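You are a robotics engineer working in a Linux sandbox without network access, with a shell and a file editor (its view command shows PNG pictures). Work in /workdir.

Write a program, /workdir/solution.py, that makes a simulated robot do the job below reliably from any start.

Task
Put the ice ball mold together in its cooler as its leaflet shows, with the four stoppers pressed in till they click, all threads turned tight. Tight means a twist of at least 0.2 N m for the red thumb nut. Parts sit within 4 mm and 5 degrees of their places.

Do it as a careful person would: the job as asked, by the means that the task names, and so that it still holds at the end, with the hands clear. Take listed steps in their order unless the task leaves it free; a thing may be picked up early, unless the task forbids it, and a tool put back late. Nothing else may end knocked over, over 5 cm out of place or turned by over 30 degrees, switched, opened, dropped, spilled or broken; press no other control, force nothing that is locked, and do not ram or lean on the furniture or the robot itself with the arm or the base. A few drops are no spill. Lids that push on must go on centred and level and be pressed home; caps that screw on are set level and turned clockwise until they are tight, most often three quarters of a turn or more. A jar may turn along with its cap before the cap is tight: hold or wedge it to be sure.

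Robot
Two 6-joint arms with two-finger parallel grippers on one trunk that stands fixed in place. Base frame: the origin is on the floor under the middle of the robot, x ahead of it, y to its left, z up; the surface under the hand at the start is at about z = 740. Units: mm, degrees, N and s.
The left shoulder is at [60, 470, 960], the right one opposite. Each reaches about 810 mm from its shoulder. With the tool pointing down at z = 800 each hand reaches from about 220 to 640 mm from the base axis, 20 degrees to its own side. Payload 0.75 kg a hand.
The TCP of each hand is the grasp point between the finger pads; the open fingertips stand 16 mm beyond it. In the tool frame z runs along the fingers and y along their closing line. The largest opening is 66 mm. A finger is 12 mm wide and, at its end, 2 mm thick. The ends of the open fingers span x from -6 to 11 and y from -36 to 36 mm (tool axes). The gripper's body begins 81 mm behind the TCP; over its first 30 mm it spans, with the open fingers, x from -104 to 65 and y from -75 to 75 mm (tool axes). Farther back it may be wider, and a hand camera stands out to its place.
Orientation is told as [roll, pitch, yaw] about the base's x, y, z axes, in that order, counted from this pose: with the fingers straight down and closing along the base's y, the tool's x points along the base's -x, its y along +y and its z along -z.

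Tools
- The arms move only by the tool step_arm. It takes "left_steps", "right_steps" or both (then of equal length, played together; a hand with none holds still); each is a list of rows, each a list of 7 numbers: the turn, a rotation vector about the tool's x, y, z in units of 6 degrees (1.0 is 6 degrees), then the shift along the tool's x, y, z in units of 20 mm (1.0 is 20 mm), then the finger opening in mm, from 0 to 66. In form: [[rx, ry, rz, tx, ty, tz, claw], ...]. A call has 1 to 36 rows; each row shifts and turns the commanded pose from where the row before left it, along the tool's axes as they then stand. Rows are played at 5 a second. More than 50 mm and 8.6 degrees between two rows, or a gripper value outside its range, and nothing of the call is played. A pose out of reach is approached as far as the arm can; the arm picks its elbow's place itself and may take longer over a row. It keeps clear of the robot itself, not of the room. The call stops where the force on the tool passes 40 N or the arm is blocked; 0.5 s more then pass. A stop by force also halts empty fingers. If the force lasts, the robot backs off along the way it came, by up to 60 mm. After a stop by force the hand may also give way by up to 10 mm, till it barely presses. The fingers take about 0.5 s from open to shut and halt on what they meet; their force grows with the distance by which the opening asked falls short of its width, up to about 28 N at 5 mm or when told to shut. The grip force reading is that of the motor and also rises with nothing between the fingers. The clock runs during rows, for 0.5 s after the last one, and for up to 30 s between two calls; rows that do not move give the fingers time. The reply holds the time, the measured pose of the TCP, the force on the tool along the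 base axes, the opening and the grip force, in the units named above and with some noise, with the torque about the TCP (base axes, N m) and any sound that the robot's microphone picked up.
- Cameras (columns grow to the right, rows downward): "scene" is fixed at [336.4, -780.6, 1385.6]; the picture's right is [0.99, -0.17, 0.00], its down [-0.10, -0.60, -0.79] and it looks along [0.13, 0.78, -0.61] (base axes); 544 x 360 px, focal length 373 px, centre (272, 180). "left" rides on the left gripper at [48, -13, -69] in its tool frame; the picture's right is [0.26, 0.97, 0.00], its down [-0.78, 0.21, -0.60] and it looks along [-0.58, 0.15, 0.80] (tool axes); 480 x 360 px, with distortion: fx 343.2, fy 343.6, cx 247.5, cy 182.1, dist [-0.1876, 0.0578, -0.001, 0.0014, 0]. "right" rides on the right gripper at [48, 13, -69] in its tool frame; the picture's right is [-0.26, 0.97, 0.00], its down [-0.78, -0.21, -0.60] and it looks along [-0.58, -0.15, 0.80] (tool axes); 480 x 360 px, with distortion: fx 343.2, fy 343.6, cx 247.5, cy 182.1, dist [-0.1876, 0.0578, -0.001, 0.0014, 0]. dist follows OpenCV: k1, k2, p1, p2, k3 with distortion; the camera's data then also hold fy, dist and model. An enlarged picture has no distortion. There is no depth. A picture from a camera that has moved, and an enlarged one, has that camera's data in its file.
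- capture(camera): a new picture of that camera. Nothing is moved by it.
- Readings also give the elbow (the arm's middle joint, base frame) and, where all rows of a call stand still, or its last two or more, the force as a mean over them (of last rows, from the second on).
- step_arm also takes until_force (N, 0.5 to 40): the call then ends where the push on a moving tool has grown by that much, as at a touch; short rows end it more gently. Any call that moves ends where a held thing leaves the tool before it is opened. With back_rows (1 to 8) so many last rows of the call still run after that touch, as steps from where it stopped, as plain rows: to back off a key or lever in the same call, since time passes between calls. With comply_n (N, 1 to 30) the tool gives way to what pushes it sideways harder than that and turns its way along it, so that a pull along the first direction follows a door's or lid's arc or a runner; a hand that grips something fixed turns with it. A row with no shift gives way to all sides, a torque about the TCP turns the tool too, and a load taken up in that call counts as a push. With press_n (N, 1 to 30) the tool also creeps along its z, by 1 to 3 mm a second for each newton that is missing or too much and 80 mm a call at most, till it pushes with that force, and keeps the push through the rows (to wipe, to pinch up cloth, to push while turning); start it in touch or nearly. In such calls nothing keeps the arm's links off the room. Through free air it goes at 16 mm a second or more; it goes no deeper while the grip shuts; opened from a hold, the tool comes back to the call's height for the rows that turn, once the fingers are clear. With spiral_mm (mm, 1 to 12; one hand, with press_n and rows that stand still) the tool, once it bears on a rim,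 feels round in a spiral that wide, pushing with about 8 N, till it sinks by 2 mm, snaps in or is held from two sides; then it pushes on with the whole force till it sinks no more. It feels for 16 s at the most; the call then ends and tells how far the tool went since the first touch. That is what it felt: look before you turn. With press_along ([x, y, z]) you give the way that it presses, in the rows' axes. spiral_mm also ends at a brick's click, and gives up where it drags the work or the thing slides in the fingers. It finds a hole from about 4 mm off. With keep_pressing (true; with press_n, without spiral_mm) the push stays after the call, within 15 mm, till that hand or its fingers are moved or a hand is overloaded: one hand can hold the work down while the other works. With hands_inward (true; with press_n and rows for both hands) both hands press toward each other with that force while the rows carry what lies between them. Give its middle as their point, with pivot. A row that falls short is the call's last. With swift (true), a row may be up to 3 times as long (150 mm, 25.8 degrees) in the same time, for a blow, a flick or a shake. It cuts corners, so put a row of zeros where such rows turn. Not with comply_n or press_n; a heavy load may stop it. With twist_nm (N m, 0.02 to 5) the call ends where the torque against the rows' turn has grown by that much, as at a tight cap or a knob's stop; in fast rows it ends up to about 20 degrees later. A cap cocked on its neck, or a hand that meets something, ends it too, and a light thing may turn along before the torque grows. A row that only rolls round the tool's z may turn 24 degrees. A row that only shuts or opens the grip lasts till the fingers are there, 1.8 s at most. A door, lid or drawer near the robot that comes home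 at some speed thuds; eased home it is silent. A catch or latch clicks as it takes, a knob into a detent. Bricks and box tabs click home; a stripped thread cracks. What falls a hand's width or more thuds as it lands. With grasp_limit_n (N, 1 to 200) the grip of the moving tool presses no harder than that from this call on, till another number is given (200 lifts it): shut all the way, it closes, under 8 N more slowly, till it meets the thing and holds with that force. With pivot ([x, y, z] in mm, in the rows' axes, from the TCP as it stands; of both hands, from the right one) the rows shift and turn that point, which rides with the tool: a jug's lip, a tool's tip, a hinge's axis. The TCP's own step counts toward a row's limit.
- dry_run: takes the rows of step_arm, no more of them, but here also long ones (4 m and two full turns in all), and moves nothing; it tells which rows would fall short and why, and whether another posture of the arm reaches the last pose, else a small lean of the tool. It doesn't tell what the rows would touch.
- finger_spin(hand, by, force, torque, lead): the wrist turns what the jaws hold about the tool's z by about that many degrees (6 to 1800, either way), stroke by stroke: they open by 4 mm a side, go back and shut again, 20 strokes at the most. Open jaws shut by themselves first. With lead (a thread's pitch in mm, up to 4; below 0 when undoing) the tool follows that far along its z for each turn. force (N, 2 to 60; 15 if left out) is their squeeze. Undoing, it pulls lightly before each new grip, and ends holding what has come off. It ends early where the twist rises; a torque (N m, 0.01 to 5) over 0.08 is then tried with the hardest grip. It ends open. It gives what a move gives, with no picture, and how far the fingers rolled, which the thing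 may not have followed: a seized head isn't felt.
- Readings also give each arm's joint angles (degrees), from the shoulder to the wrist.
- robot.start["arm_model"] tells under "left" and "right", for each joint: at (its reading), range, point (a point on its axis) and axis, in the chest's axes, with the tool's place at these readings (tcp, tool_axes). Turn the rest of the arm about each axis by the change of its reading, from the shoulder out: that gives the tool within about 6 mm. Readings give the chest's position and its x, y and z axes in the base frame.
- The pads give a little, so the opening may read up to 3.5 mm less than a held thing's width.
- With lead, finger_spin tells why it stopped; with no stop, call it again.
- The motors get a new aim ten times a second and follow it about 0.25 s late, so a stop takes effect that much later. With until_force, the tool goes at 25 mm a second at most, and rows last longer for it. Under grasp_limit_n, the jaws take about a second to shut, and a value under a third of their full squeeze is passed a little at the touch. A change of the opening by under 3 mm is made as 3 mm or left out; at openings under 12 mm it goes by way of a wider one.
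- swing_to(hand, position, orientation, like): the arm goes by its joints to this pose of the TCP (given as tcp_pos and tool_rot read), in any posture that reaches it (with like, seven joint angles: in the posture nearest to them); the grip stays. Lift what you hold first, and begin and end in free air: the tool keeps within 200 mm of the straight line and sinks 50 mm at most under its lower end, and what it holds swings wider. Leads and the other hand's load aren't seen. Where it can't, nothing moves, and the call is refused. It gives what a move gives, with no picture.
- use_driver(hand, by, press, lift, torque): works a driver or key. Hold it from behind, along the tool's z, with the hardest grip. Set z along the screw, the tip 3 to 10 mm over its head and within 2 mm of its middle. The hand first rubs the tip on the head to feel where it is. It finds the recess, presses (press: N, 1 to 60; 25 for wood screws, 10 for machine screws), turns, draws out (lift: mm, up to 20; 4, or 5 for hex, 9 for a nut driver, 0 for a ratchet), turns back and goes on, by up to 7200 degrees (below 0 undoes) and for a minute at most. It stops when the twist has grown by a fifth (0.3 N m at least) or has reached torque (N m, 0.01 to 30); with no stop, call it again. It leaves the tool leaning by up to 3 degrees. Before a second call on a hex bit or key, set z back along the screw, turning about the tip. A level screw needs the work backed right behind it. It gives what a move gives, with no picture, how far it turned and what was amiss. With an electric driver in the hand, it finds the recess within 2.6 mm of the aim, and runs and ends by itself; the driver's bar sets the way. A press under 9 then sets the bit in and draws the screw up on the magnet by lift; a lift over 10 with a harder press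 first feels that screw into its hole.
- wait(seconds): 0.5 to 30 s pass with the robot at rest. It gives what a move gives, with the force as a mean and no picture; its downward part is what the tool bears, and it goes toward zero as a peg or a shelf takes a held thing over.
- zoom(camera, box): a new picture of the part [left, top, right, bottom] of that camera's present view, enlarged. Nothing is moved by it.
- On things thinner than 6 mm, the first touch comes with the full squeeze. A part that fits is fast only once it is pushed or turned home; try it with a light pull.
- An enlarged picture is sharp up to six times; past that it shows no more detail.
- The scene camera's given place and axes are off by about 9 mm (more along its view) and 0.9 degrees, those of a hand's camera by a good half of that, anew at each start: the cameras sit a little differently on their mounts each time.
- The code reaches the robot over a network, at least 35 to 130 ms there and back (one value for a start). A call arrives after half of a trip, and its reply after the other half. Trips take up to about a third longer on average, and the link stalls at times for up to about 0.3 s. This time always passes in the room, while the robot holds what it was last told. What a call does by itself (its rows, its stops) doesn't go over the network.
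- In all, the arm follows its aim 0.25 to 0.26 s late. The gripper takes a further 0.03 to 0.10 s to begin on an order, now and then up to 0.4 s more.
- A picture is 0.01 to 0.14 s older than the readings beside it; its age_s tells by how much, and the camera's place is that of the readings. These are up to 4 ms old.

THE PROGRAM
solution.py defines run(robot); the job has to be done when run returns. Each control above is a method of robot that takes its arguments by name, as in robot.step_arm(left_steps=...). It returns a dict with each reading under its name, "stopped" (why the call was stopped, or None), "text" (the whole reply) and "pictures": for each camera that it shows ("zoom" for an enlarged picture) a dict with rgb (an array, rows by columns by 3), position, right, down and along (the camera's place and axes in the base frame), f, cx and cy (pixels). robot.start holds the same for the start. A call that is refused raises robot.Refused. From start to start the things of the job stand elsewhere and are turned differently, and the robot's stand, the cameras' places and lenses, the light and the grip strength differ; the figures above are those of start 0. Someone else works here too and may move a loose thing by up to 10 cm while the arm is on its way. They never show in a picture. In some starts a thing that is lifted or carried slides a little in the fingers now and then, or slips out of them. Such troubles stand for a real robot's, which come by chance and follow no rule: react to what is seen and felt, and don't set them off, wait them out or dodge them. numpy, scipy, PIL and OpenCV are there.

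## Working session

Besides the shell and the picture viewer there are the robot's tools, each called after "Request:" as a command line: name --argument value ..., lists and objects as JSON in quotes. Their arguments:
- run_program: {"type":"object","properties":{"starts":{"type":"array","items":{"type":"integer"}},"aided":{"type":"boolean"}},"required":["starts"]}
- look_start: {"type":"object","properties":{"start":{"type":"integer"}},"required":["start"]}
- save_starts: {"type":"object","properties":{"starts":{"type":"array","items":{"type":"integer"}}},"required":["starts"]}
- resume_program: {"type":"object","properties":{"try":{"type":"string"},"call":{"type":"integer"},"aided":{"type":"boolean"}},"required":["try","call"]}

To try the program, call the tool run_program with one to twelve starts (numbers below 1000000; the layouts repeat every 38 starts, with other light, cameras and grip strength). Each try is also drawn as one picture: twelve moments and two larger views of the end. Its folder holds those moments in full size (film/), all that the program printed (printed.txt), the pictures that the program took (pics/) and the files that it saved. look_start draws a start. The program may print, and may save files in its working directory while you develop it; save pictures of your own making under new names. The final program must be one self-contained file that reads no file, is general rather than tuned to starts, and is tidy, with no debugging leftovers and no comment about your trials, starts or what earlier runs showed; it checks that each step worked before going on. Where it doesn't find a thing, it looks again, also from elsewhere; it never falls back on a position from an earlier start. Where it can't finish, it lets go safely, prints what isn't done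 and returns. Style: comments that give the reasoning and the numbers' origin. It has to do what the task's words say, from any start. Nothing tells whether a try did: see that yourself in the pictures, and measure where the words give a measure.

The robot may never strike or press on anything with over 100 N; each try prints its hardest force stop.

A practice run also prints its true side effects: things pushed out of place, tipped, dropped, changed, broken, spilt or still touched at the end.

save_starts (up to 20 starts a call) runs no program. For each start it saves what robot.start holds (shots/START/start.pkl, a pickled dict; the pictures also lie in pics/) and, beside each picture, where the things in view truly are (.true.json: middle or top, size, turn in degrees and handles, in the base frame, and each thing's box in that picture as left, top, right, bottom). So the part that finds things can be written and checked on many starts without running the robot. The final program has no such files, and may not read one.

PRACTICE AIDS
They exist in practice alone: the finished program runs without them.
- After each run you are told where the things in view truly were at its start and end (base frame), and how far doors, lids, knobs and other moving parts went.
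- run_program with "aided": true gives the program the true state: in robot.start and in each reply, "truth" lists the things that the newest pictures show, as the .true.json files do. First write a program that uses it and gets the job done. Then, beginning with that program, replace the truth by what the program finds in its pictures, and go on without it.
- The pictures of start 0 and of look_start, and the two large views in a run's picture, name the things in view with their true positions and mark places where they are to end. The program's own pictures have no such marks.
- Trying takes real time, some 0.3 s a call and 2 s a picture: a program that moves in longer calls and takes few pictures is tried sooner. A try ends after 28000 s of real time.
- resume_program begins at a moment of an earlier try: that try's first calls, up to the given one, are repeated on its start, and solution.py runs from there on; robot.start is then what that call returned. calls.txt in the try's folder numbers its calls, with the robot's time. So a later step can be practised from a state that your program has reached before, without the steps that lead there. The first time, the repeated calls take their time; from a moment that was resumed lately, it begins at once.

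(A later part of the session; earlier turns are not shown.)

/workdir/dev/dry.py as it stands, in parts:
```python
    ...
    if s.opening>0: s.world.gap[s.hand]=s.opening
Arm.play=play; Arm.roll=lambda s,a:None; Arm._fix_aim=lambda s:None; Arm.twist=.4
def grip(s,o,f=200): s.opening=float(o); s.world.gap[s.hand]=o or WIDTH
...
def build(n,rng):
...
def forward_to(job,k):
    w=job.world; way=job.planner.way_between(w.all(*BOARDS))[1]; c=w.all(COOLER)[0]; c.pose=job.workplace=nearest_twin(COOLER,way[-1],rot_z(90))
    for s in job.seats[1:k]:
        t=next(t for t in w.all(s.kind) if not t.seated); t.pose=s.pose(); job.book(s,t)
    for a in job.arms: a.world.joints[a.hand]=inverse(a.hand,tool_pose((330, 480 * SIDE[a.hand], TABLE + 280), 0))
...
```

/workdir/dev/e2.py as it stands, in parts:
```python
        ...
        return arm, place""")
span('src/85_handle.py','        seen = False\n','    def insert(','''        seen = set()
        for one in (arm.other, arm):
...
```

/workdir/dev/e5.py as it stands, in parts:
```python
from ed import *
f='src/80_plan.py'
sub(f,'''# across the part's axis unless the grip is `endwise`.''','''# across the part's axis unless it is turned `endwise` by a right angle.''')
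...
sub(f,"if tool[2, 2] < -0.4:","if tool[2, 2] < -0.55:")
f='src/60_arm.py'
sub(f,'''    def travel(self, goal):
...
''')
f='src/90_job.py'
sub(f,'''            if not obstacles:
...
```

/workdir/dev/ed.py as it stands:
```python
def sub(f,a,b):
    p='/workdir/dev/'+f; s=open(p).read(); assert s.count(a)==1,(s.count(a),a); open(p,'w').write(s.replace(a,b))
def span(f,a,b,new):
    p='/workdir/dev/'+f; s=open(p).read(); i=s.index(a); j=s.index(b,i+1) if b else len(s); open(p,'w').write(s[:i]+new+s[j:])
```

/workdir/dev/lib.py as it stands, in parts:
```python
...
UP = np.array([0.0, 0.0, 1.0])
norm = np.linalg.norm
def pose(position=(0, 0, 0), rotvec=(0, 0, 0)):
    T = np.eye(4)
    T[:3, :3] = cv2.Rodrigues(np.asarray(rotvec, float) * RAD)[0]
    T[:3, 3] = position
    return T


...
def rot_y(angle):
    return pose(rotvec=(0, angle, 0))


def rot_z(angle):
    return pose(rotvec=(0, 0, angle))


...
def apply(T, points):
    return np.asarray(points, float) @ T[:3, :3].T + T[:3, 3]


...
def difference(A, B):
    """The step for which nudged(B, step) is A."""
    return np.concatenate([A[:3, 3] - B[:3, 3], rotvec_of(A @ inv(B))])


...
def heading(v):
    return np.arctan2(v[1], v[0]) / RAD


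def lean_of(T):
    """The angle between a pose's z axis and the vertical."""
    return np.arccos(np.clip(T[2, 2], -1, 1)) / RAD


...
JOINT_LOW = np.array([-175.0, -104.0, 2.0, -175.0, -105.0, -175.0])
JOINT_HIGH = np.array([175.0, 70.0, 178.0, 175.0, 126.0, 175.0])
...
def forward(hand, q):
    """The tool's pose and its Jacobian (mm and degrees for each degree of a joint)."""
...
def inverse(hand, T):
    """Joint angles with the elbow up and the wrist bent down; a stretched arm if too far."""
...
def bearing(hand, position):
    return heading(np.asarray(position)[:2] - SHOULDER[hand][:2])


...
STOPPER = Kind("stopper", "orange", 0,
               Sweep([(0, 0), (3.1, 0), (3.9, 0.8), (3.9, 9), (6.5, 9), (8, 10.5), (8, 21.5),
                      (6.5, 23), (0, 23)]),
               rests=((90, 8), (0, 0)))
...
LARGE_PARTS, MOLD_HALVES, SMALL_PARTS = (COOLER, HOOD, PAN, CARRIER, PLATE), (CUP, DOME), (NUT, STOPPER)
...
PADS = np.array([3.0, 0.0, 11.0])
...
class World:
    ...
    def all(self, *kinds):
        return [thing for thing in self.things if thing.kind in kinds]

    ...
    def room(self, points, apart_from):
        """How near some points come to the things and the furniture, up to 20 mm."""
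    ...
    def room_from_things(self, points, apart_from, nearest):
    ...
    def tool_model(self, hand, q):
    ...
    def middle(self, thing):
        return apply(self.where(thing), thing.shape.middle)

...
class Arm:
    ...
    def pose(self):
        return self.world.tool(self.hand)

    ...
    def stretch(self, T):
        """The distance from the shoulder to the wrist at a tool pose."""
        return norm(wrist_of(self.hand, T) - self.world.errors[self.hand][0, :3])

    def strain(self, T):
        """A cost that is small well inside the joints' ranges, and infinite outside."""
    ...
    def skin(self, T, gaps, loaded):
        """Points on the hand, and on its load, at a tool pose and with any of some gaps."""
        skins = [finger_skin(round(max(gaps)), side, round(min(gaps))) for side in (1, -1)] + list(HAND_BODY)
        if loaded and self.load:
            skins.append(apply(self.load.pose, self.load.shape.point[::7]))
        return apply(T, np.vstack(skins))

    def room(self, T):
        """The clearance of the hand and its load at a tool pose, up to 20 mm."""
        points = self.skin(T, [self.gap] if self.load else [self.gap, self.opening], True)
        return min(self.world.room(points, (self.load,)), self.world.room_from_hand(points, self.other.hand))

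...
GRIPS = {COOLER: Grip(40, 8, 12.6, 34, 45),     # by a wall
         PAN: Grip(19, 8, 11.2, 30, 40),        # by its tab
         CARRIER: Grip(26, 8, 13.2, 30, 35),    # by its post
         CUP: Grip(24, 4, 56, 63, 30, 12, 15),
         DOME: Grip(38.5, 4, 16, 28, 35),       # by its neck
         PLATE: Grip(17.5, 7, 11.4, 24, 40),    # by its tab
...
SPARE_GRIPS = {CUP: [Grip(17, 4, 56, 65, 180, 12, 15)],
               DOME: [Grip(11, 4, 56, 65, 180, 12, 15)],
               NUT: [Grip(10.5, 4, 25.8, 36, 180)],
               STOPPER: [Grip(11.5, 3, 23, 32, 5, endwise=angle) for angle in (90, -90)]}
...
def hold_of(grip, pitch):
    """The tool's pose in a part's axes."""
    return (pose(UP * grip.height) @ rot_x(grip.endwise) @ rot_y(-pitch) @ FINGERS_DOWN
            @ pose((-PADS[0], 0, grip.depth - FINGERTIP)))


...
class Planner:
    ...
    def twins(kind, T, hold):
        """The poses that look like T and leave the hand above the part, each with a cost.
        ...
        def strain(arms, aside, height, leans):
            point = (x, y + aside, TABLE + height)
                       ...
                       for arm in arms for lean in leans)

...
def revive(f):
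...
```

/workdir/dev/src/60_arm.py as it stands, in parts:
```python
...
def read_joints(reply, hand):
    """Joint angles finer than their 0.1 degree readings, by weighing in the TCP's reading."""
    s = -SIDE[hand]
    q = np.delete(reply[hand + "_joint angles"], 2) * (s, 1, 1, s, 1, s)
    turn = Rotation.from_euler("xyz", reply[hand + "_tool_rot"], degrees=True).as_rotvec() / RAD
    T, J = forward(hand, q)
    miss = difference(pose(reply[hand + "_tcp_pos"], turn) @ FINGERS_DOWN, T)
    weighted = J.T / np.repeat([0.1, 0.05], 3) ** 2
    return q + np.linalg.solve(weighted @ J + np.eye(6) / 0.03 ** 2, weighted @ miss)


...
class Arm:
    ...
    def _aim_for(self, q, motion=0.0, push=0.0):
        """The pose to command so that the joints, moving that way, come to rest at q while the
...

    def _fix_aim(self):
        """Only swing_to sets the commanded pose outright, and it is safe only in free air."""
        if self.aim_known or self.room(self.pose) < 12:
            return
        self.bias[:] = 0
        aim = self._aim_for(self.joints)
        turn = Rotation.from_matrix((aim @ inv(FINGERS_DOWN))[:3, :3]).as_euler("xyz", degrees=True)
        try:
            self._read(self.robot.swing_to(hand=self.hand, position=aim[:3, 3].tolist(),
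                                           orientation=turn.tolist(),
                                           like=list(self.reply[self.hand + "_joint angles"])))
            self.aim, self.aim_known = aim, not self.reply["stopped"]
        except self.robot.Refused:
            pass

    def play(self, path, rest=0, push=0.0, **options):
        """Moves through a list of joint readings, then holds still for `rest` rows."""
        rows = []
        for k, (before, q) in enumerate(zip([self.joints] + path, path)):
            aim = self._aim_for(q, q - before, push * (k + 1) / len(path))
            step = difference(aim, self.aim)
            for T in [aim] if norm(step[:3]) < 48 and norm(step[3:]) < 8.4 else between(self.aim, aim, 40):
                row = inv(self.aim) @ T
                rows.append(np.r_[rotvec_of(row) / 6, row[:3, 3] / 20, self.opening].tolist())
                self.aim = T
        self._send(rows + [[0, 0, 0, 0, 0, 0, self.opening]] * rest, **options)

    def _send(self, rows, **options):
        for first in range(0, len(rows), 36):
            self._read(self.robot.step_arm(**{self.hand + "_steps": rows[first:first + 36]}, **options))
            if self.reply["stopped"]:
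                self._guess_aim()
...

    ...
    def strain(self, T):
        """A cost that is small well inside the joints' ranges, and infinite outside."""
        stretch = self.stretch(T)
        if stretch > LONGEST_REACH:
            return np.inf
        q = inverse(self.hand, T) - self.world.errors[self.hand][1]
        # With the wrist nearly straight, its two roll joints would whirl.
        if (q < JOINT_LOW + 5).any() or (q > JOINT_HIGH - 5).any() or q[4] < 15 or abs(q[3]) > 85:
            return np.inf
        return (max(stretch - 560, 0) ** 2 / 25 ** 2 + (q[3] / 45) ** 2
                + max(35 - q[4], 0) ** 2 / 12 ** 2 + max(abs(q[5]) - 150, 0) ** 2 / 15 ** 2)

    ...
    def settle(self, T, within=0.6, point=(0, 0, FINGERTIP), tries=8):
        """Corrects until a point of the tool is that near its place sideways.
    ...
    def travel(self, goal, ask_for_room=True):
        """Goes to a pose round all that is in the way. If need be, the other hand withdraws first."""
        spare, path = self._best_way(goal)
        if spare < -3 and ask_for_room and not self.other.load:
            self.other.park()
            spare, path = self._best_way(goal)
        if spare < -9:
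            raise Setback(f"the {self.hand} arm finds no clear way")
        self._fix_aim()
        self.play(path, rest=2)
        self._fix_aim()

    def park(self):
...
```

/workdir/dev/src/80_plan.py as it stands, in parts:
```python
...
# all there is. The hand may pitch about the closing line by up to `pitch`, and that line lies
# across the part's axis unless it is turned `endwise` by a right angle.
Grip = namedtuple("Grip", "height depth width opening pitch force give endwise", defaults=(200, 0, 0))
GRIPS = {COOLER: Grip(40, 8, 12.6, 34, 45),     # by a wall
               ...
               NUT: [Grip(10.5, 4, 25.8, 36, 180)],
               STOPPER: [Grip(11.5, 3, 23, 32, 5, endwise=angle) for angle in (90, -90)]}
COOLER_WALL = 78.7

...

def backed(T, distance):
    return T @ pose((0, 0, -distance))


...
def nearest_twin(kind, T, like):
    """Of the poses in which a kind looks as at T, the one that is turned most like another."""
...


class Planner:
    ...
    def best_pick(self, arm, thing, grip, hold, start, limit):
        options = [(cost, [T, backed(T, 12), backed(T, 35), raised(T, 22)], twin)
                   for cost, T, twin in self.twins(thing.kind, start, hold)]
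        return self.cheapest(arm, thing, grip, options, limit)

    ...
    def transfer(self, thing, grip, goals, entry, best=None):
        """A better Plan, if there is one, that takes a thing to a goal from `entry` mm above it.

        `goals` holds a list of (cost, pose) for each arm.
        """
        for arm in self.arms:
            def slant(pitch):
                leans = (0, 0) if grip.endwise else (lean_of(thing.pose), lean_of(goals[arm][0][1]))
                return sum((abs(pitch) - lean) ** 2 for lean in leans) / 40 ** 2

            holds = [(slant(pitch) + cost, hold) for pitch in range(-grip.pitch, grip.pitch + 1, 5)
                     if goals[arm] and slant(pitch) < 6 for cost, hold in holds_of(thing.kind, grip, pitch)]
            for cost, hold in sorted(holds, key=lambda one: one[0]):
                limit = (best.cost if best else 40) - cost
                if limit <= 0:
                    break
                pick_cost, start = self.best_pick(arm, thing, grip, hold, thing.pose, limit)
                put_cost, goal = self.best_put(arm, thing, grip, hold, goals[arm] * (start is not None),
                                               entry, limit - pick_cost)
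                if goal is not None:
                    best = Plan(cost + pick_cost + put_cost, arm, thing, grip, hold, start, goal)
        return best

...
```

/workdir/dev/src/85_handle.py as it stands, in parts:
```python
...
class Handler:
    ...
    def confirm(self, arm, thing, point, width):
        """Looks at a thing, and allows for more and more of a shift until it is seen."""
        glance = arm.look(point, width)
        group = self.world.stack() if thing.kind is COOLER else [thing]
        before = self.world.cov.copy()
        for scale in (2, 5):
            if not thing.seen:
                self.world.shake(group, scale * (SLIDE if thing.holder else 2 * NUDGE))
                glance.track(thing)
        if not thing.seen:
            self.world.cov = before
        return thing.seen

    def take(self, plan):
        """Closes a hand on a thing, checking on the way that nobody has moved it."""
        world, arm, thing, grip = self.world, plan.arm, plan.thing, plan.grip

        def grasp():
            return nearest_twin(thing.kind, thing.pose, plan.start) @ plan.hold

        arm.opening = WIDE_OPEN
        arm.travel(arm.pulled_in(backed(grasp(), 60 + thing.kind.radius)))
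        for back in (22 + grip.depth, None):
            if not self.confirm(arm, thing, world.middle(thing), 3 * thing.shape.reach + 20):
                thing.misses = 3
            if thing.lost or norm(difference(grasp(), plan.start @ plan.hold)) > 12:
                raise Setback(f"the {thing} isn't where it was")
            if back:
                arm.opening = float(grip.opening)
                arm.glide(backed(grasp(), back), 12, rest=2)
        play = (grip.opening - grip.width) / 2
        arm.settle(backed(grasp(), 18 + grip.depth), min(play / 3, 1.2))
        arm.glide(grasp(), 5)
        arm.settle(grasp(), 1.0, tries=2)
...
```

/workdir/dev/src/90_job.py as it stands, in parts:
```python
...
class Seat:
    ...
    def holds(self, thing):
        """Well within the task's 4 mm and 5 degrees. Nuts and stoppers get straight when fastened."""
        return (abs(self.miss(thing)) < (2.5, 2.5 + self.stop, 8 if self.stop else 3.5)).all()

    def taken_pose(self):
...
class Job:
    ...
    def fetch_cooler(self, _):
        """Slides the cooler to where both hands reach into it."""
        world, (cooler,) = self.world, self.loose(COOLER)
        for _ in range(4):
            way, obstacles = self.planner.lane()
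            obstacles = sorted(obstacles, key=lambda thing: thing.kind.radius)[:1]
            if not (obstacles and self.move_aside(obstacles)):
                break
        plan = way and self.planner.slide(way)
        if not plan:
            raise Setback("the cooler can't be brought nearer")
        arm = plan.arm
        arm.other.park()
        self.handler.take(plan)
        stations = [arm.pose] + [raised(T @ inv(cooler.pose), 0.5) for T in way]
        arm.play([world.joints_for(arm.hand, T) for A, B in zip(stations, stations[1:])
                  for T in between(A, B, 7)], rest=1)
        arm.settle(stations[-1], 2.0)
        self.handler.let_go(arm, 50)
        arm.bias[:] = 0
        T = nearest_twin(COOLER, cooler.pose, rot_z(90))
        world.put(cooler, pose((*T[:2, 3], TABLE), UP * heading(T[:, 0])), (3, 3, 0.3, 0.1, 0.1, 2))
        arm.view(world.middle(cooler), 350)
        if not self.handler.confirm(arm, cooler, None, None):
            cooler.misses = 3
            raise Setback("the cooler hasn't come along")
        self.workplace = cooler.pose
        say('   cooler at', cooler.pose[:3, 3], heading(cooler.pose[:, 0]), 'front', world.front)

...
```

View /workdir/dev/v/a.png

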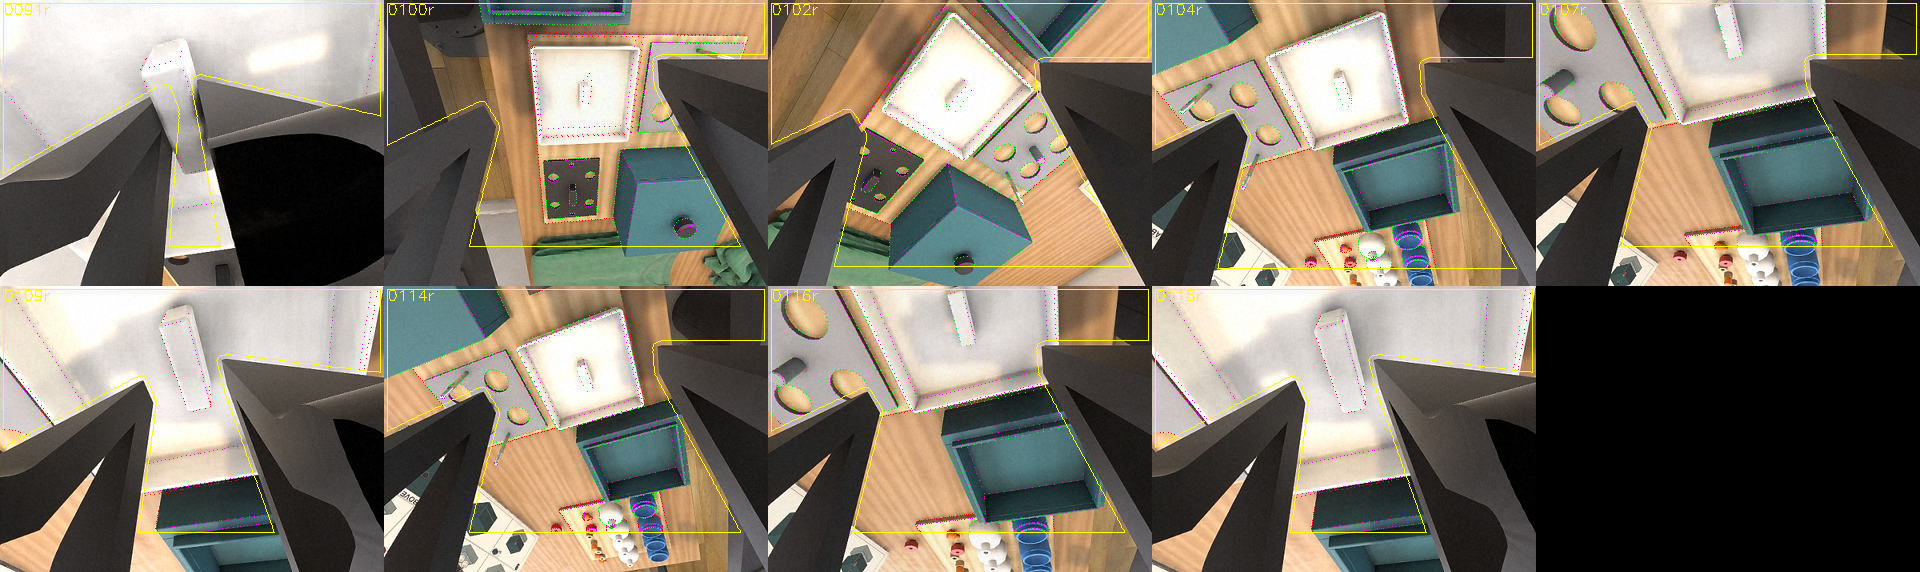

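```bash
cd /workdir/dev; export OMP_NUM_THREADS=1 OPENBLAS_NUM_THREADS=1; python3 show.py 34 114 163 166 179 180 k=1.5 c=2 v=1; cp v/a.png v/b.png;  python3 show.py 34 145 115 119 131 132 k=1.5 c=2 v=1; sed -n '/^class Sighting/,/^def /p' src/40_view.py
```

```text
0163
0166
0179
0180
0115
0119
0131
0132
class Sighting:
    """A solid's pose before the camera, found by laying its edges on those of the picture.

    `spread` is the covariance of the guess, and `others` are the solids that may hide this
    one. Afterwards `share` is how much of the outline is in view and `extent` the same in
    pixels, `support` how much of that lies on edges, `fill` how much of it has the colour
    inside, and `information` the inverse covariance that the picture alone gives to `step`,
    the way from the guess to `pose`.
    """

    def __init__(self, view, shape, colour, guess, spread, others=(), within=np.inf,
                 first_reach=12):
        self.view, self.shape, self.colour, self.others = view, shape, colour, others
        self.pose, self.step, self.information = guess, np.zeros(6), np.zeros((6, 6))
        self.extent = self.share = self.support = self.fill = self.surprise = 0.0
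        self.searched = False
        if not self._choose_edges():
            return
        pixels, normals, J = self._lay_out()
        reach = 3 * np.sqrt(np.mean(np.sum(J @ spread * J, axis=1)))
        scale = view.f / norm(apply(guess, shape.middle))
        if reach > max(6, 3 * scale):
            self.searched = True
            middle = np.repeat([apply(guess, shape.point[self.index].mean(axis=0))], 2, axis=0)
            M = self._jacobian(middle, np.eye(2))
            gain = spread @ M.T @ np.linalg.inv(M @ spread @ M.T + np.eye(2))
            self.step = gain @ view.best_shift(pixels[self.outline], normals[self.outline],
                                               colour, min(reach, 90, within * scale))
            reach = 2 * np.sqrt(np.mean(np.sum(J @ (spread - gain @ M @ spread) * J, axis=1)))
        # The models are true to about 0.25 mm, and an edge is found to about 0.6 pixels.
        self.blur = max(0.6, 0.25 * scale)
        stiffness = np.linalg.inv(spread)
        reach = np.clip(reach, 5 * self.blur, max(first_reach, 15 * self.blur))
        for reach in np.geomspace(reach, 3 * self.blur, 2 + int(reach / self.blur / 7)):
            self.pose = nudged(guess, self.step)
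            if norm(difference(self.pose, self.chosen_at)) > 3 and not self._choose_edges():
                return
            self._improve(stiffness, reach)
        self.pose = nudged(guess, self.step)
        self.surprise = self.step @ stiffness @ self.step
        self._judge()

    def _choose_edges(self):
        """Spreads points over the edges that are in view; tells whether there are enough."""
        view, shape, T = self.view, self.shape, self.pose
        eye = inv(T)[:3, 3]
        index, outline = shape.facing(eye)
        points = apply(T, shape.point[index])
        sideways = norm(np.cross(shape.direction[index], unit(shape.point[index] - eye)), axis=1)
        run = np.cumsum(shape.length[index] * sideways * view.f / norm(points, axis=1))
        shown = view.sample(view.clear, view.project(points)) * (points[:, 2] > 20) > 0
        spacing = max(2.5, np.diff(run, prepend=0)[shown].sum() / 250, run[-1] / 800)
        keep = np.flatnonzero(np.diff(run // spacing, prepend=0))
        keep = keep[~shape.hides(shape.point[index[keep]] + 0.5 * shape.outward[index[keep]], eye)]
        whole = outline[keep].sum()
        keep = keep[shown[keep]]
        for other, back in self.others:
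            if len(keep):
                keep = keep[~other.hides(apply(back, points[keep] - 2 * unit(points[keep])), back[:3, 3])]
        self.index, self.outline, self.spacing, self.chosen_at = index[keep], outline[keep], spacing, T
        self.share = self.outline.sum() / whole if self.outline.sum() >= 10 else 0.0
        self.extent = self.share * whole * spacing
        return self.share > 0

    def _jacobian(self, points, normals):
        """How far each point's picture moves along its normal for a step of the pose."""
        slant = -np.sum(normals * points[:, :2], axis=1) / points[:, 2]
        shift = self.view.f / points[:, 2:] * np.column_stack([normals, slant])
        return np.hstack([shift, np.cross(points - self.pose[:3, 3], shift) * RAD])

    def _lay_out(self):
        points = apply(self.pose, self.shape.point[self.index])
        pixels = self.view.project(points)
        along, out = (self.view.project(points + 0.1 * way[self.index] @ self.pose[:3, :3].T) - pixels
                      for way in (self.shape.direction, self.shape.outward))
        normals = unit(along)[:, ::-1] * (1, -1)
        normals[np.sum(normals * out, axis=1) < 0] *= -1
        return pixels, normals, self._jacobian(points, normals)

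    def _improve(self, stiffness, reach):
        """Least squares in which each point's pull is shared out among the edges near it."""
        pixels, normals, J = self._lay_out()
        offsets, weights = self.view.edges_across(pixels, normals, reach)
        if reach > 4 * self.blur:
            inside = pixels[:, None] + (offsets[..., None] - 2.5) * normals[:, None]
            coloured = self.view.sample(self.view.colours[self.colour], inside)
            weights *= np.where(self.outline[:, None], 0.3 + 0.7 * coloured, 0.4)
        else:
            # Where the model's edges run close together, a picture's edge is the nearer one's.
            apart = pixels - pixels[:, None]
            across = np.einsum("ijk,ik->ij", apart, normals)
            beside = ((np.square(apart).sum(axis=2) - across ** 2 < (0.7 * self.spacing) ** 2)
                      & (abs(normals @ normals.T) > 0.9))
            for side in (1, -1):
                nearest = np.where(beside & (side * across > 0.8), side * across, 99).min(axis=1)
                weights *= ramp(nearest[:, None] / 2 - side * offsets, -0.3, 0.3)
        offsets += (J @ self.step)[:, None]
        for width in np.geomspace(reach / 2, max(reach / 5, self.blur), 6):
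            miss = offsets - (J @ self.step)[:, None]
            pull = weights * np.exp(-0.5 * (miss / width) ** 2)
            # Neighbouring points err together, so about four of them count as one.
            pull /= (pull.sum(axis=1, keepdims=True) + 0.1) * 4 * width * self.blur
            self.information = J.T @ (J * pull.sum(axis=1, keepdims=True))
            self.step = self.step + np.linalg.solve(
                self.information + stiffness, J.T @ (pull * miss).sum(axis=1) - stiffness @ self.step)

    def _judge(self):
        view = self.view
        pixels, normals, _ = self._lay_out()
        offsets, weights = view.edges_across(pixels, normals, 3 * self.blur)
        self.match = (weights * np.exp(-0.5 * (offsets / (1.5 * self.blur)) ** 2)).max(axis=1)
        # An outline that has the thing itself behind it may not show at all.
        eye = inv(self.pose)[:3, 3]
        beside = (self.shape.point + self.shape.outward)[self.index]
        backed = self.shape.hides(beside + 200 * unit(beside - eye), eye)
        counts = self.outline * np.where(backed, 0.1, 1)
        self.support = np.average(self.match, weights=counts)
        inside = pixels - (2 + self.blur) * normals
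        self.fill = np.average(view.sample(view.colours[self.colour], inside), weights=counts)

    @property
    def ample(self):
        return self.share > 0.35 or self.extent > 500

    @property
    def credible(self):
        """Good enough for a thing that is known to be about there."""
        if self.searched:
            return self.ample and self.support > 0.6 and self.fill > 0.3 and self.surprise < 25
        return ((self.share > 0.08 or self.extent > 120) and self.surprise < 25
                and self.support > (0.5 if self.fill > 0.3 else 0.6))

    @property
    def convincing(self):
        """Good enough for a thing that may as well be elsewhere."""
        return self.support + self.fill / 2 > 1.05 and self.fill > 0.35 and self.surprise < 25

    def merit(self):
        """How much edge and colour this pose explains, to compare it with others of the same solid."""
        if not self.share:
            return -np.inf
        view = self.view
        corners = view.project(apply(self.pose, self.shape.point[::7]))
        low, high = corners.min(axis=0), corners.max(axis=0)
        pixels = low + (high - low) * (np.mgrid[:24, :24].reshape(2, -1).T + 0.5) / 24
        far = 2000 * np.column_stack([(pixels - view.centre) / view.f, np.ones(len(pixels))])
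        back = inv(self.pose)
        pixels = pixels[self.shape.hides(apply(back, far), back[:3, 3])]
        area = np.sum((2 * view.sample(view.colours[self.colour], pixels) - 1)
                      * view.sample(view.clear, pixels)) * np.prod(high - low) / 24 ** 2
        return np.sum(self.match - 0.4) * self.spacing + 8 * np.sqrt(max(area, 0))
```

View /workdir/dev/v/b.png

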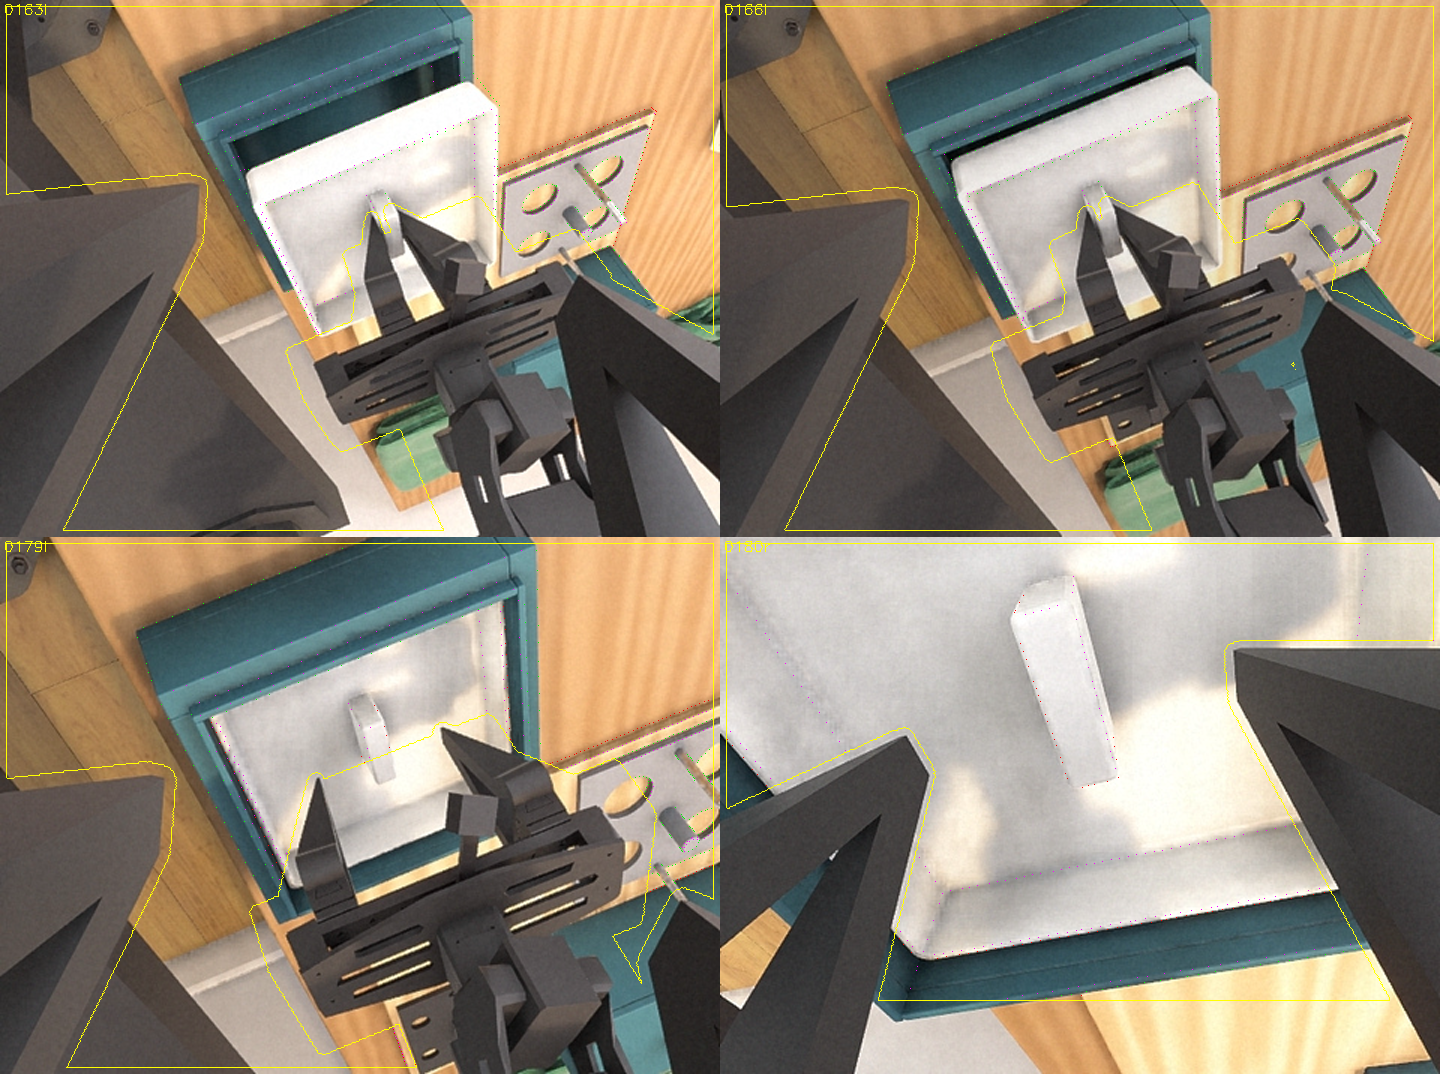

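View /workdir/dev/v/a.png

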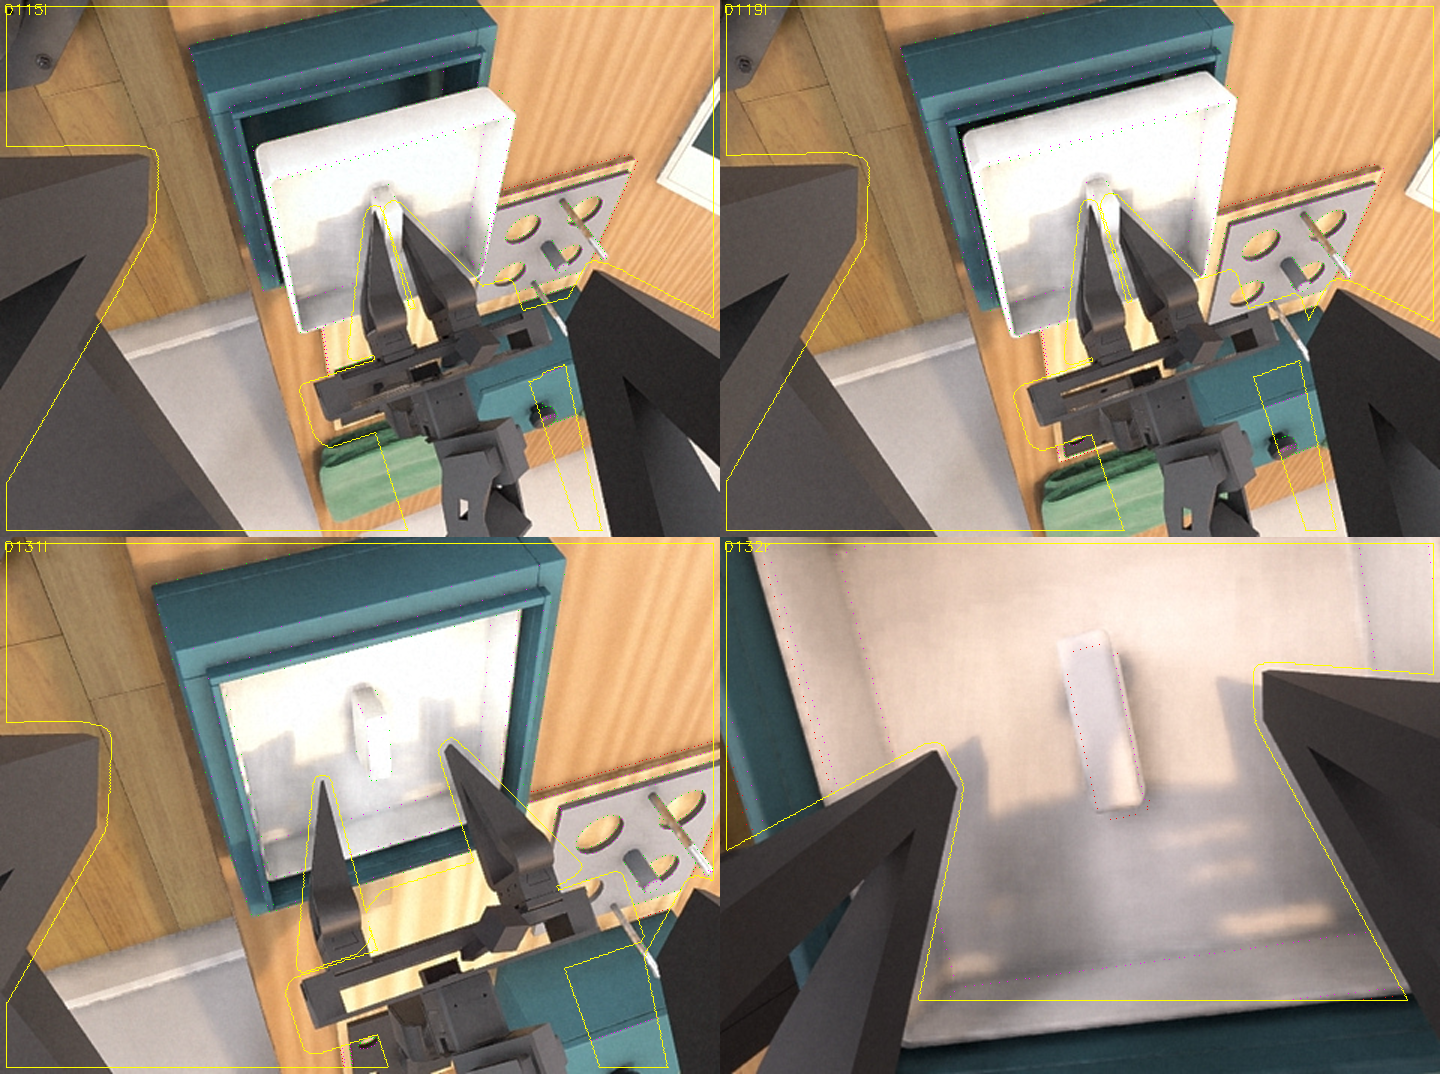

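```bash
cd /workdir/dev; export OMP_NUM_THREADS=1 OPENBLAS_NUM_THREADS=1; awk '$1>=790' ../runs/034_start117/log.txt | grep -E "plan|SETB|rests|took|  stopper|board|socket" | cut -c1-170;  python3 show.py 34 117 954-965 k=1 c=3; ls ../runs/034_start117/ck | tail -3; cat > t22.py <<'EOF'
from lib import *
job,k=revive(sys.argv[1]); w=job.world
t=[t for t in w.all(STOPPER) if not t.seated][0]; arm=job.arms[1]
print(w.middle(t),heading(t.pose[:,2]),bearing('left',w.middle(t)),w.errors['left'][:2])
for grip in (SPARE_GRIPS[STOPPER][0],GRIPS[STOPPER]):
  for pitch in (-5,0,5) if grip.endwise else range(40,141,10):
    hold=hold_of(grip,pitch)
    for c,T,tw in job.planner.twins(STOPPER,t.pose,hold):
      if arm.stretch(T)<612 and c<8:
        print(grip.endwise,pitch,round(c,1),round(180-lean_of(T)),round(arm.stretch(T)),inverse(arm.hand,T),arm.strain(T),w.room(arm.skin(T,(grip.opening,grip.width),False),(t,)))
EOF
python3 t22.py ../runs/034_start117/ck/0953.pkl
```

```text
 811 1227 plan stopper left 8.4 [561.2  247.53 755.77] 90 lean 1 5 to [401.04 147.53 756.  ] 90
 821 1249    took stopper gap 21.3 [ 0.53 -0.33  0.17 -0.03  0.15  0.01]
 832 1264 plan stopper left 8.2 [400.79 148.73 755.41] 90 lean 40 50 to [405.88 -72.35 848.13] 0
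 842 1278    took stopper gap 14.1 [ 0.16 -0.35  0.14 -0.04 -0.03 -0.07]
 864 1304    rests False [0.36 1.39 0.15]
 864 1304 plan stopper left 8.4 [578.15 371.79 748.01] 92 lean 2 0 to [401.04 147.53 756.  ] 90
 869 1320 SETBACK the stopper isn't where it was
 878 1337 plan stopper left 11.4 [637.72 391.98 748.2 ] 90 lean 35 55 to [337.06 -72.57 848.11] 0
 887 1352    took stopper gap 14.1 [ 0.72  0.42 -0.29  0.17  0.   -0.39]
 909 1378    rests False [0.16 1.42 0.28]
 909 1378 plan stopper left 11.0 [603.82 238.11 755.83] 90 lean 5 0 to [401.04 147.53 756.  ] 90
 918 1395    took stopper gap 21.3 [-0.13  0.74  0.01  0.03  0.07  0.13]
 928 1411 plan stopper left 8.1 [401.04 147.25 755.37] 90 lean 40 50 to [404.17  -5.36 848.12] 0
 935 1422    took stopper gap 14.1 [ 1.02 -0.83  0.92 -0.08 -0.05  0.01]
 953 1444    rests False [0.28 1.37 0.2 ]
 953 1444 SETBACK no hand can bring a stopper to its place
 959 1461 SETBACK no hand can bring a stopper to its place
 965 1474 SETBACK no hand can bring a stopper to its place
 971 1489 SETBACK no hand can bring a stopper to its place
 977 1502 SETBACK no hand can bring a stopper to its place
 983 1517 SETBACK no hand can bring a stopper to its place
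 989 1530 SETBACK no hand can bring a stopper to its place
 989 1530     stopper [403.74  -4.92 847.47] -119.8 0.0
 989 1530     stopper [405.54 -71.48 847.48] -104.5 0.0
 989 1530     stopper [336.8  -72.7  847.52] 45.3 0.0
 989 1530     stopper [618.09  85.33 756.05] -177.6 90.0
 989 1530     small board [503.97 186.88 740.  ] 90.0 0.0
 989 1530     large board [ 513.48 -370.34  740.  ] 89.5 0.0
 989 1530     socket [583.97 297.88 748.  ] 0.0 0.0
 989 1530     socket [583.97 255.88 748.  ] 0.0 0.0
 989 1530     socket [583.97 213.88 748.  ] 0.0 0.0
 989 1530     socket [583.97 171.88 748.  ] 0.0 0.0
0864.pkl
0909.pkl
0953.pkl
[619.07  73.84 755.9 ] -86.37262126424962 -35.3214139140174 [[ 0.    0.    0.3  -0.13  0.19  0.81]
 [ 0.   -0.24  0.08 -2.46  1.   -1.99]]
90 -5 0.0 33 598 [-42.44  72.3   29.58  27.75  57.07 122.95] inf 3.0
90 -5 0.0 48 573 [-45.48  66.4   49.16  54.94  43.22  96.16] inf -6.5
90 0 0.0 28 609 [-41.37  80.42  11.24  20.73  68.97 130.79] inf 3.25
90 0 0.0 43 580 [-44.51  67.15  44.8   44.93  45.84 105.92] inf -6.0
90 5 0.0 38 588 [-43.5   68.87  38.75  35.79  50.28 114.89] inf -4.75
90 5 0.0 53 567 [-46.37  66.38  52.32  65.29  42.25  86.14] inf -17.984505737486188
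0 100 6.6 30 592 [-39.09  68.54  35.7   14.19  48.81  42.93] inf -3.25
0 110 1.5 24 610 [-33.22  79.64  11.24  -9.3   67.08  57.39] inf -1.0
0 110 6.6 34 572 [-36.17  62.49  49.7    1.85  33.82  53.98] 0.27399494217542797 -4.0
0 120 1.5 33 593 [-30.42  69.61  34.44 -23.38  50.68  70.31] inf -1.75
0 120 6.6 40 558 [-33.03  60.21  57.26 -22.35  24.86  78.11] 1.057174764801783 -4.0
0 130 1.5 42 582 [-27.67  67.22  43.4  -41.17  44.49  87.14] inf -2.0
0 130 6.6 48 550 [-29.86  60.38  60.92 -55.16  24.4  111.35] 2.3048983250400683 -4.0
0 140 0.0 50 608 [-23.46  85.01  11.24 -49.1   66.59  75.46] inf -2.25
0 140 1.5 51 576 [-25.11  67.96  47.08 -59.46  44.49 104.39] inf -3.25
0 140 6.6 56 549 [-26.83  62.62  61.27 -78.04  31.33 134.68] 2.9723838529299482 -8.029838745176448
```

View /workdir/dev/v/a.png

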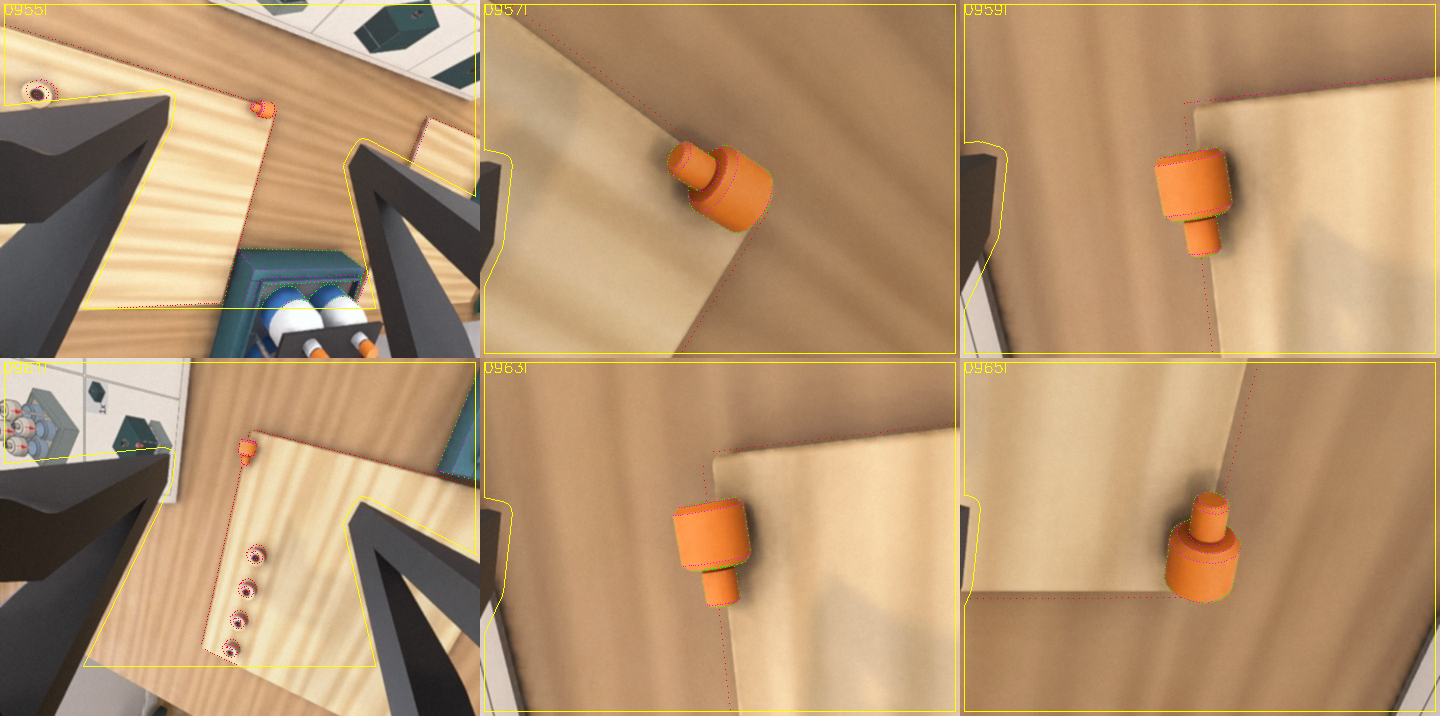

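```bash
cd /workdir/dev; cat > e6.py <<'EOF'
from ed import *
f='src/80_plan.py'
sub(f,'''# across the part's axis unless it is turned `endwise` by a right angle.
Grip = namedtuple("Grip", "height depth width opening pitch force give endwise", defaults=(200, 0, 0))''',
'''# across the part's axis unless it is turned `endwise` by a right angle. A hand that comes
# `askew` by some angle turns a light part into line as it closes.
Grip = namedtuple("Grip", "height depth width opening pitch force give endwise askew", defaults=(200, 0, 0, 0))''')
sub(f,'''               STOPPER: [Grip(11.5, 3, 23, 32, 5, endwise=angle) for angle in (90, -90)]}''',
'''               STOPPER: [Grip(11.5, 3, 23, 32, 5, endwise=angle) for angle in (90, -90)]
               + [Grip(16, 3, 16, 26, 180, 200, 5, askew=angle) for angle in (22, -22)]}''')
sub(f,'''def backed(T, distance):''','''def approach_of(grip, hold):
    """The same before the fingers close."""
    return hold @ pose(PADS) @ rot_z(grip.askew) @ pose(-PADS)


def backed(T, distance):''')
sub(f,"self.twins(thing.kind, start, hold)]","self.twins(thing.kind, start, approach_of(grip, hold))]")
sub(f,"return sum((abs(pitch) - lean) ** 2 for lean in leans) / 40 ** 2","return sum((abs(pitch) - lean) ** 2 for lean in leans) / 40 ** 2 + abs(grip.askew) / 7")
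sub(f,"if goals[arm] and slant(pitch) < 6 for","if goals[arm] and slant(pitch) < 6.5 for")
f='src/85_handle.py'
sub(f,'''        def grasp():
            return nearest_twin(thing.kind, thing.pose, plan.start) @ plan.hold
''','''        def grasp():
            return nearest_twin(thing.kind, thing.pose, plan.start) @ approach
''')
sub(f,'''        world, arm, thing, grip = self.world, plan.arm, plan.thing, plan.grip
''','''        world, arm, thing, grip = self.world, plan.arm, plan.thing, plan.grip
        approach = approach_of(grip, plan.hold)
''')
sub(f,'''            if not self.confirm(arm, thing, world.middle(thing), 3 * thing.shape.reach + 20):
                thing.misses = 3
            if thing.lost or norm(difference(grasp(), plan.start @ plan.hold)) > 12:''',
'''            # From close by, too little of a large part's outline shows to be sure of it.
            seen = self.confirm(arm, thing, world.middle(thing), 3 * thing.shape.reach + 20)
            if not seen and (back or thing.kind not in LARGE_PARTS):
                thing.misses = 3
            if thing.lost or norm(difference(grasp(), plan.start @ approach)) > 12:''')
sub(f,'''        before = self.world.cov.copy()
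        for scale''','''        before = self.world.cov.copy(), thing.misses
        for scale''')
sub(f,"            self.world.cov = before\n","            self.world.cov, thing.misses = before\n")
f='src/60_arm.py'
sub(f,"if (q < JOINT_LOW + 5).any() or (q > JOINT_HIGH - 5).any()","if (q < JOINT_LOW + 3).any() or (q > JOINT_HIGH - 3).any()")
span(f,"    def _fix_aim(self):","        turn = Rotation",'''    def _fix_aim(self, q):
        """Only swing_to sets the commanded pose outright. For use in free air."""
        self.bias = np.zeros(6)
        aim = self._aim_for(q)
''')
sub(f,'''        self._send(rows + [[0, 0, 0, 0, 0, 0, self.opening]] * rest, **options)
''','''        self._send(rows + [[0, 0, 0, 0, 0, 0, self.opening]] * rest, **options)
        # The robot also shifts the commanded pose, without a word, when a strained grip opens.
        if path and rest and not push:
            miss = difference(forward(self.hand, self.joints - self.bias)[0], forward(self.hand, path[-1])[0])
            self.aim_known &= norm(miss[:3]) < 10 and norm(miss[3:]) < 1.4
''')
sub(f,'''        self._fix_aim()
        self.play(path, rest=2)
        self._fix_aim()
''','''        for k, q in enumerate([] if self.aim_known else path):
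            if self.room(self.world.tool_model(self.hand, q)[0]) > 12:
                self.play(path[:k + 1])
                self._fix_aim(q)
                path = path[k:]
                break
        self.play(path, rest=2)
        if not self.aim_known and min(self.room(self.pose), self.room(goal)) > 8:
            self._fix_aim(path[-1])
''')
f='src/90_job.py'
sub(f,"arm.settle(stations[-1], 2.0)","arm.settle(stations[-1], 6.0, tries=3)")
sub(f,"        arm.bias[:] = 0\n","        arm.aim_known = False\n")
sub(f,'''        """Well within the task's 4 mm and 5 degrees. Nuts and stoppers get straight when fastened."""
        return (abs(self.miss(thing)) < (2.5, 2.5 + self.stop, 8 if self.stop else 3.5)).all()''',
'''        """Well within the task's 4 mm and 5 degrees. Nuts and stoppers get straight when fastened."""
        aside, above, turn = self.miss(thing)
        return aside < 2.5 and -5 < above < 2.5 + self.stop and turn < (8 if self.stop else 3.5)''')
sub(f,"tries=7","tries=9")
sub('dry.py',"Arm._fix_aim=lambda s:None","Arm._fix_aim=lambda s,q:setattr(s,'aim_known',True)")
EOF
python3 e6.py; sh build.sh xc.py; cat > t24.py <<'EOF'
from dry import *
import dry
for n in A:
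    dry.costs=[]; job=build(n,np.random.default_rng(n)); forward_to(job,14); w=job.world; P=job.planner; S=w.all(STOPPER); poses=[t.pose for t in S]
    for t,T0 in zip(S,poses):
        if lean_of(T0)<45: continue
        for o in S: o.pose=None
        t.pose=T0; m=w.middle(t); out=[]
        for a in range(0,360,20):
            t.pose=pose(m)@rot_z(a)@rot_y(90)@pose(-t.shape.middle)
            if w.room_from_things(apply(t.pose,t.shape.point[::3])+UP*.3,[t],5)<-1.5: out.append('x'); continue
            best=30
            for grip in SPARE_GRIPS[STOPPER][:2]+[GRIPS[STOPPER]]+SPARE_GRIPS[STOPPER][2:]:
                for pitch in sorted(range(-grip.pitch,grip.pitch+1,5),key=lambda p:abs(abs(p)-90)):
                    if best>4 and (grip.endwise or abs(abs(pitch)-90)<56): best=min(best,P.best_pick(job.arms[1],t,grip,hold_of(grip,pitch),t.pose,best)[0])
            out.append('--' if best>=30 else '%.0f'%best)
        if any(len(o)>1 for o in out): print(n,m.round(),' '.join(out),flush=True)
EOF
export OMP_NUM_THREADS=1 OPENBLAS_NUM_THREADS=1; (timeout 570 python3 t24.py $(seq 0 2 37) > d0.txt 2>&1 &  timeout 570 python3 t24.py $(seq 1 2 37) > d1.txt 2>&1; wait); sort -n d0.txt d1.txt | cut -c1-250
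```

```text
12 [568. 427. 756.] 2 8 2 3 2 3 17 12 1 1 4 5 1 3 1 4 5 1
17 [532. 323. 756.] 1 1 16 4 2 2 3 2 2 1 2 2 3 3 2 4 16 3
23 [593. 297. 756.] 1 1 15 11 4 3 3 3 3 1 1 2 2 2 3 3 15 3
36 [602. 384. 748.] 1 10 4 x x x x 4 11 1 11 x x x x x x 13
```

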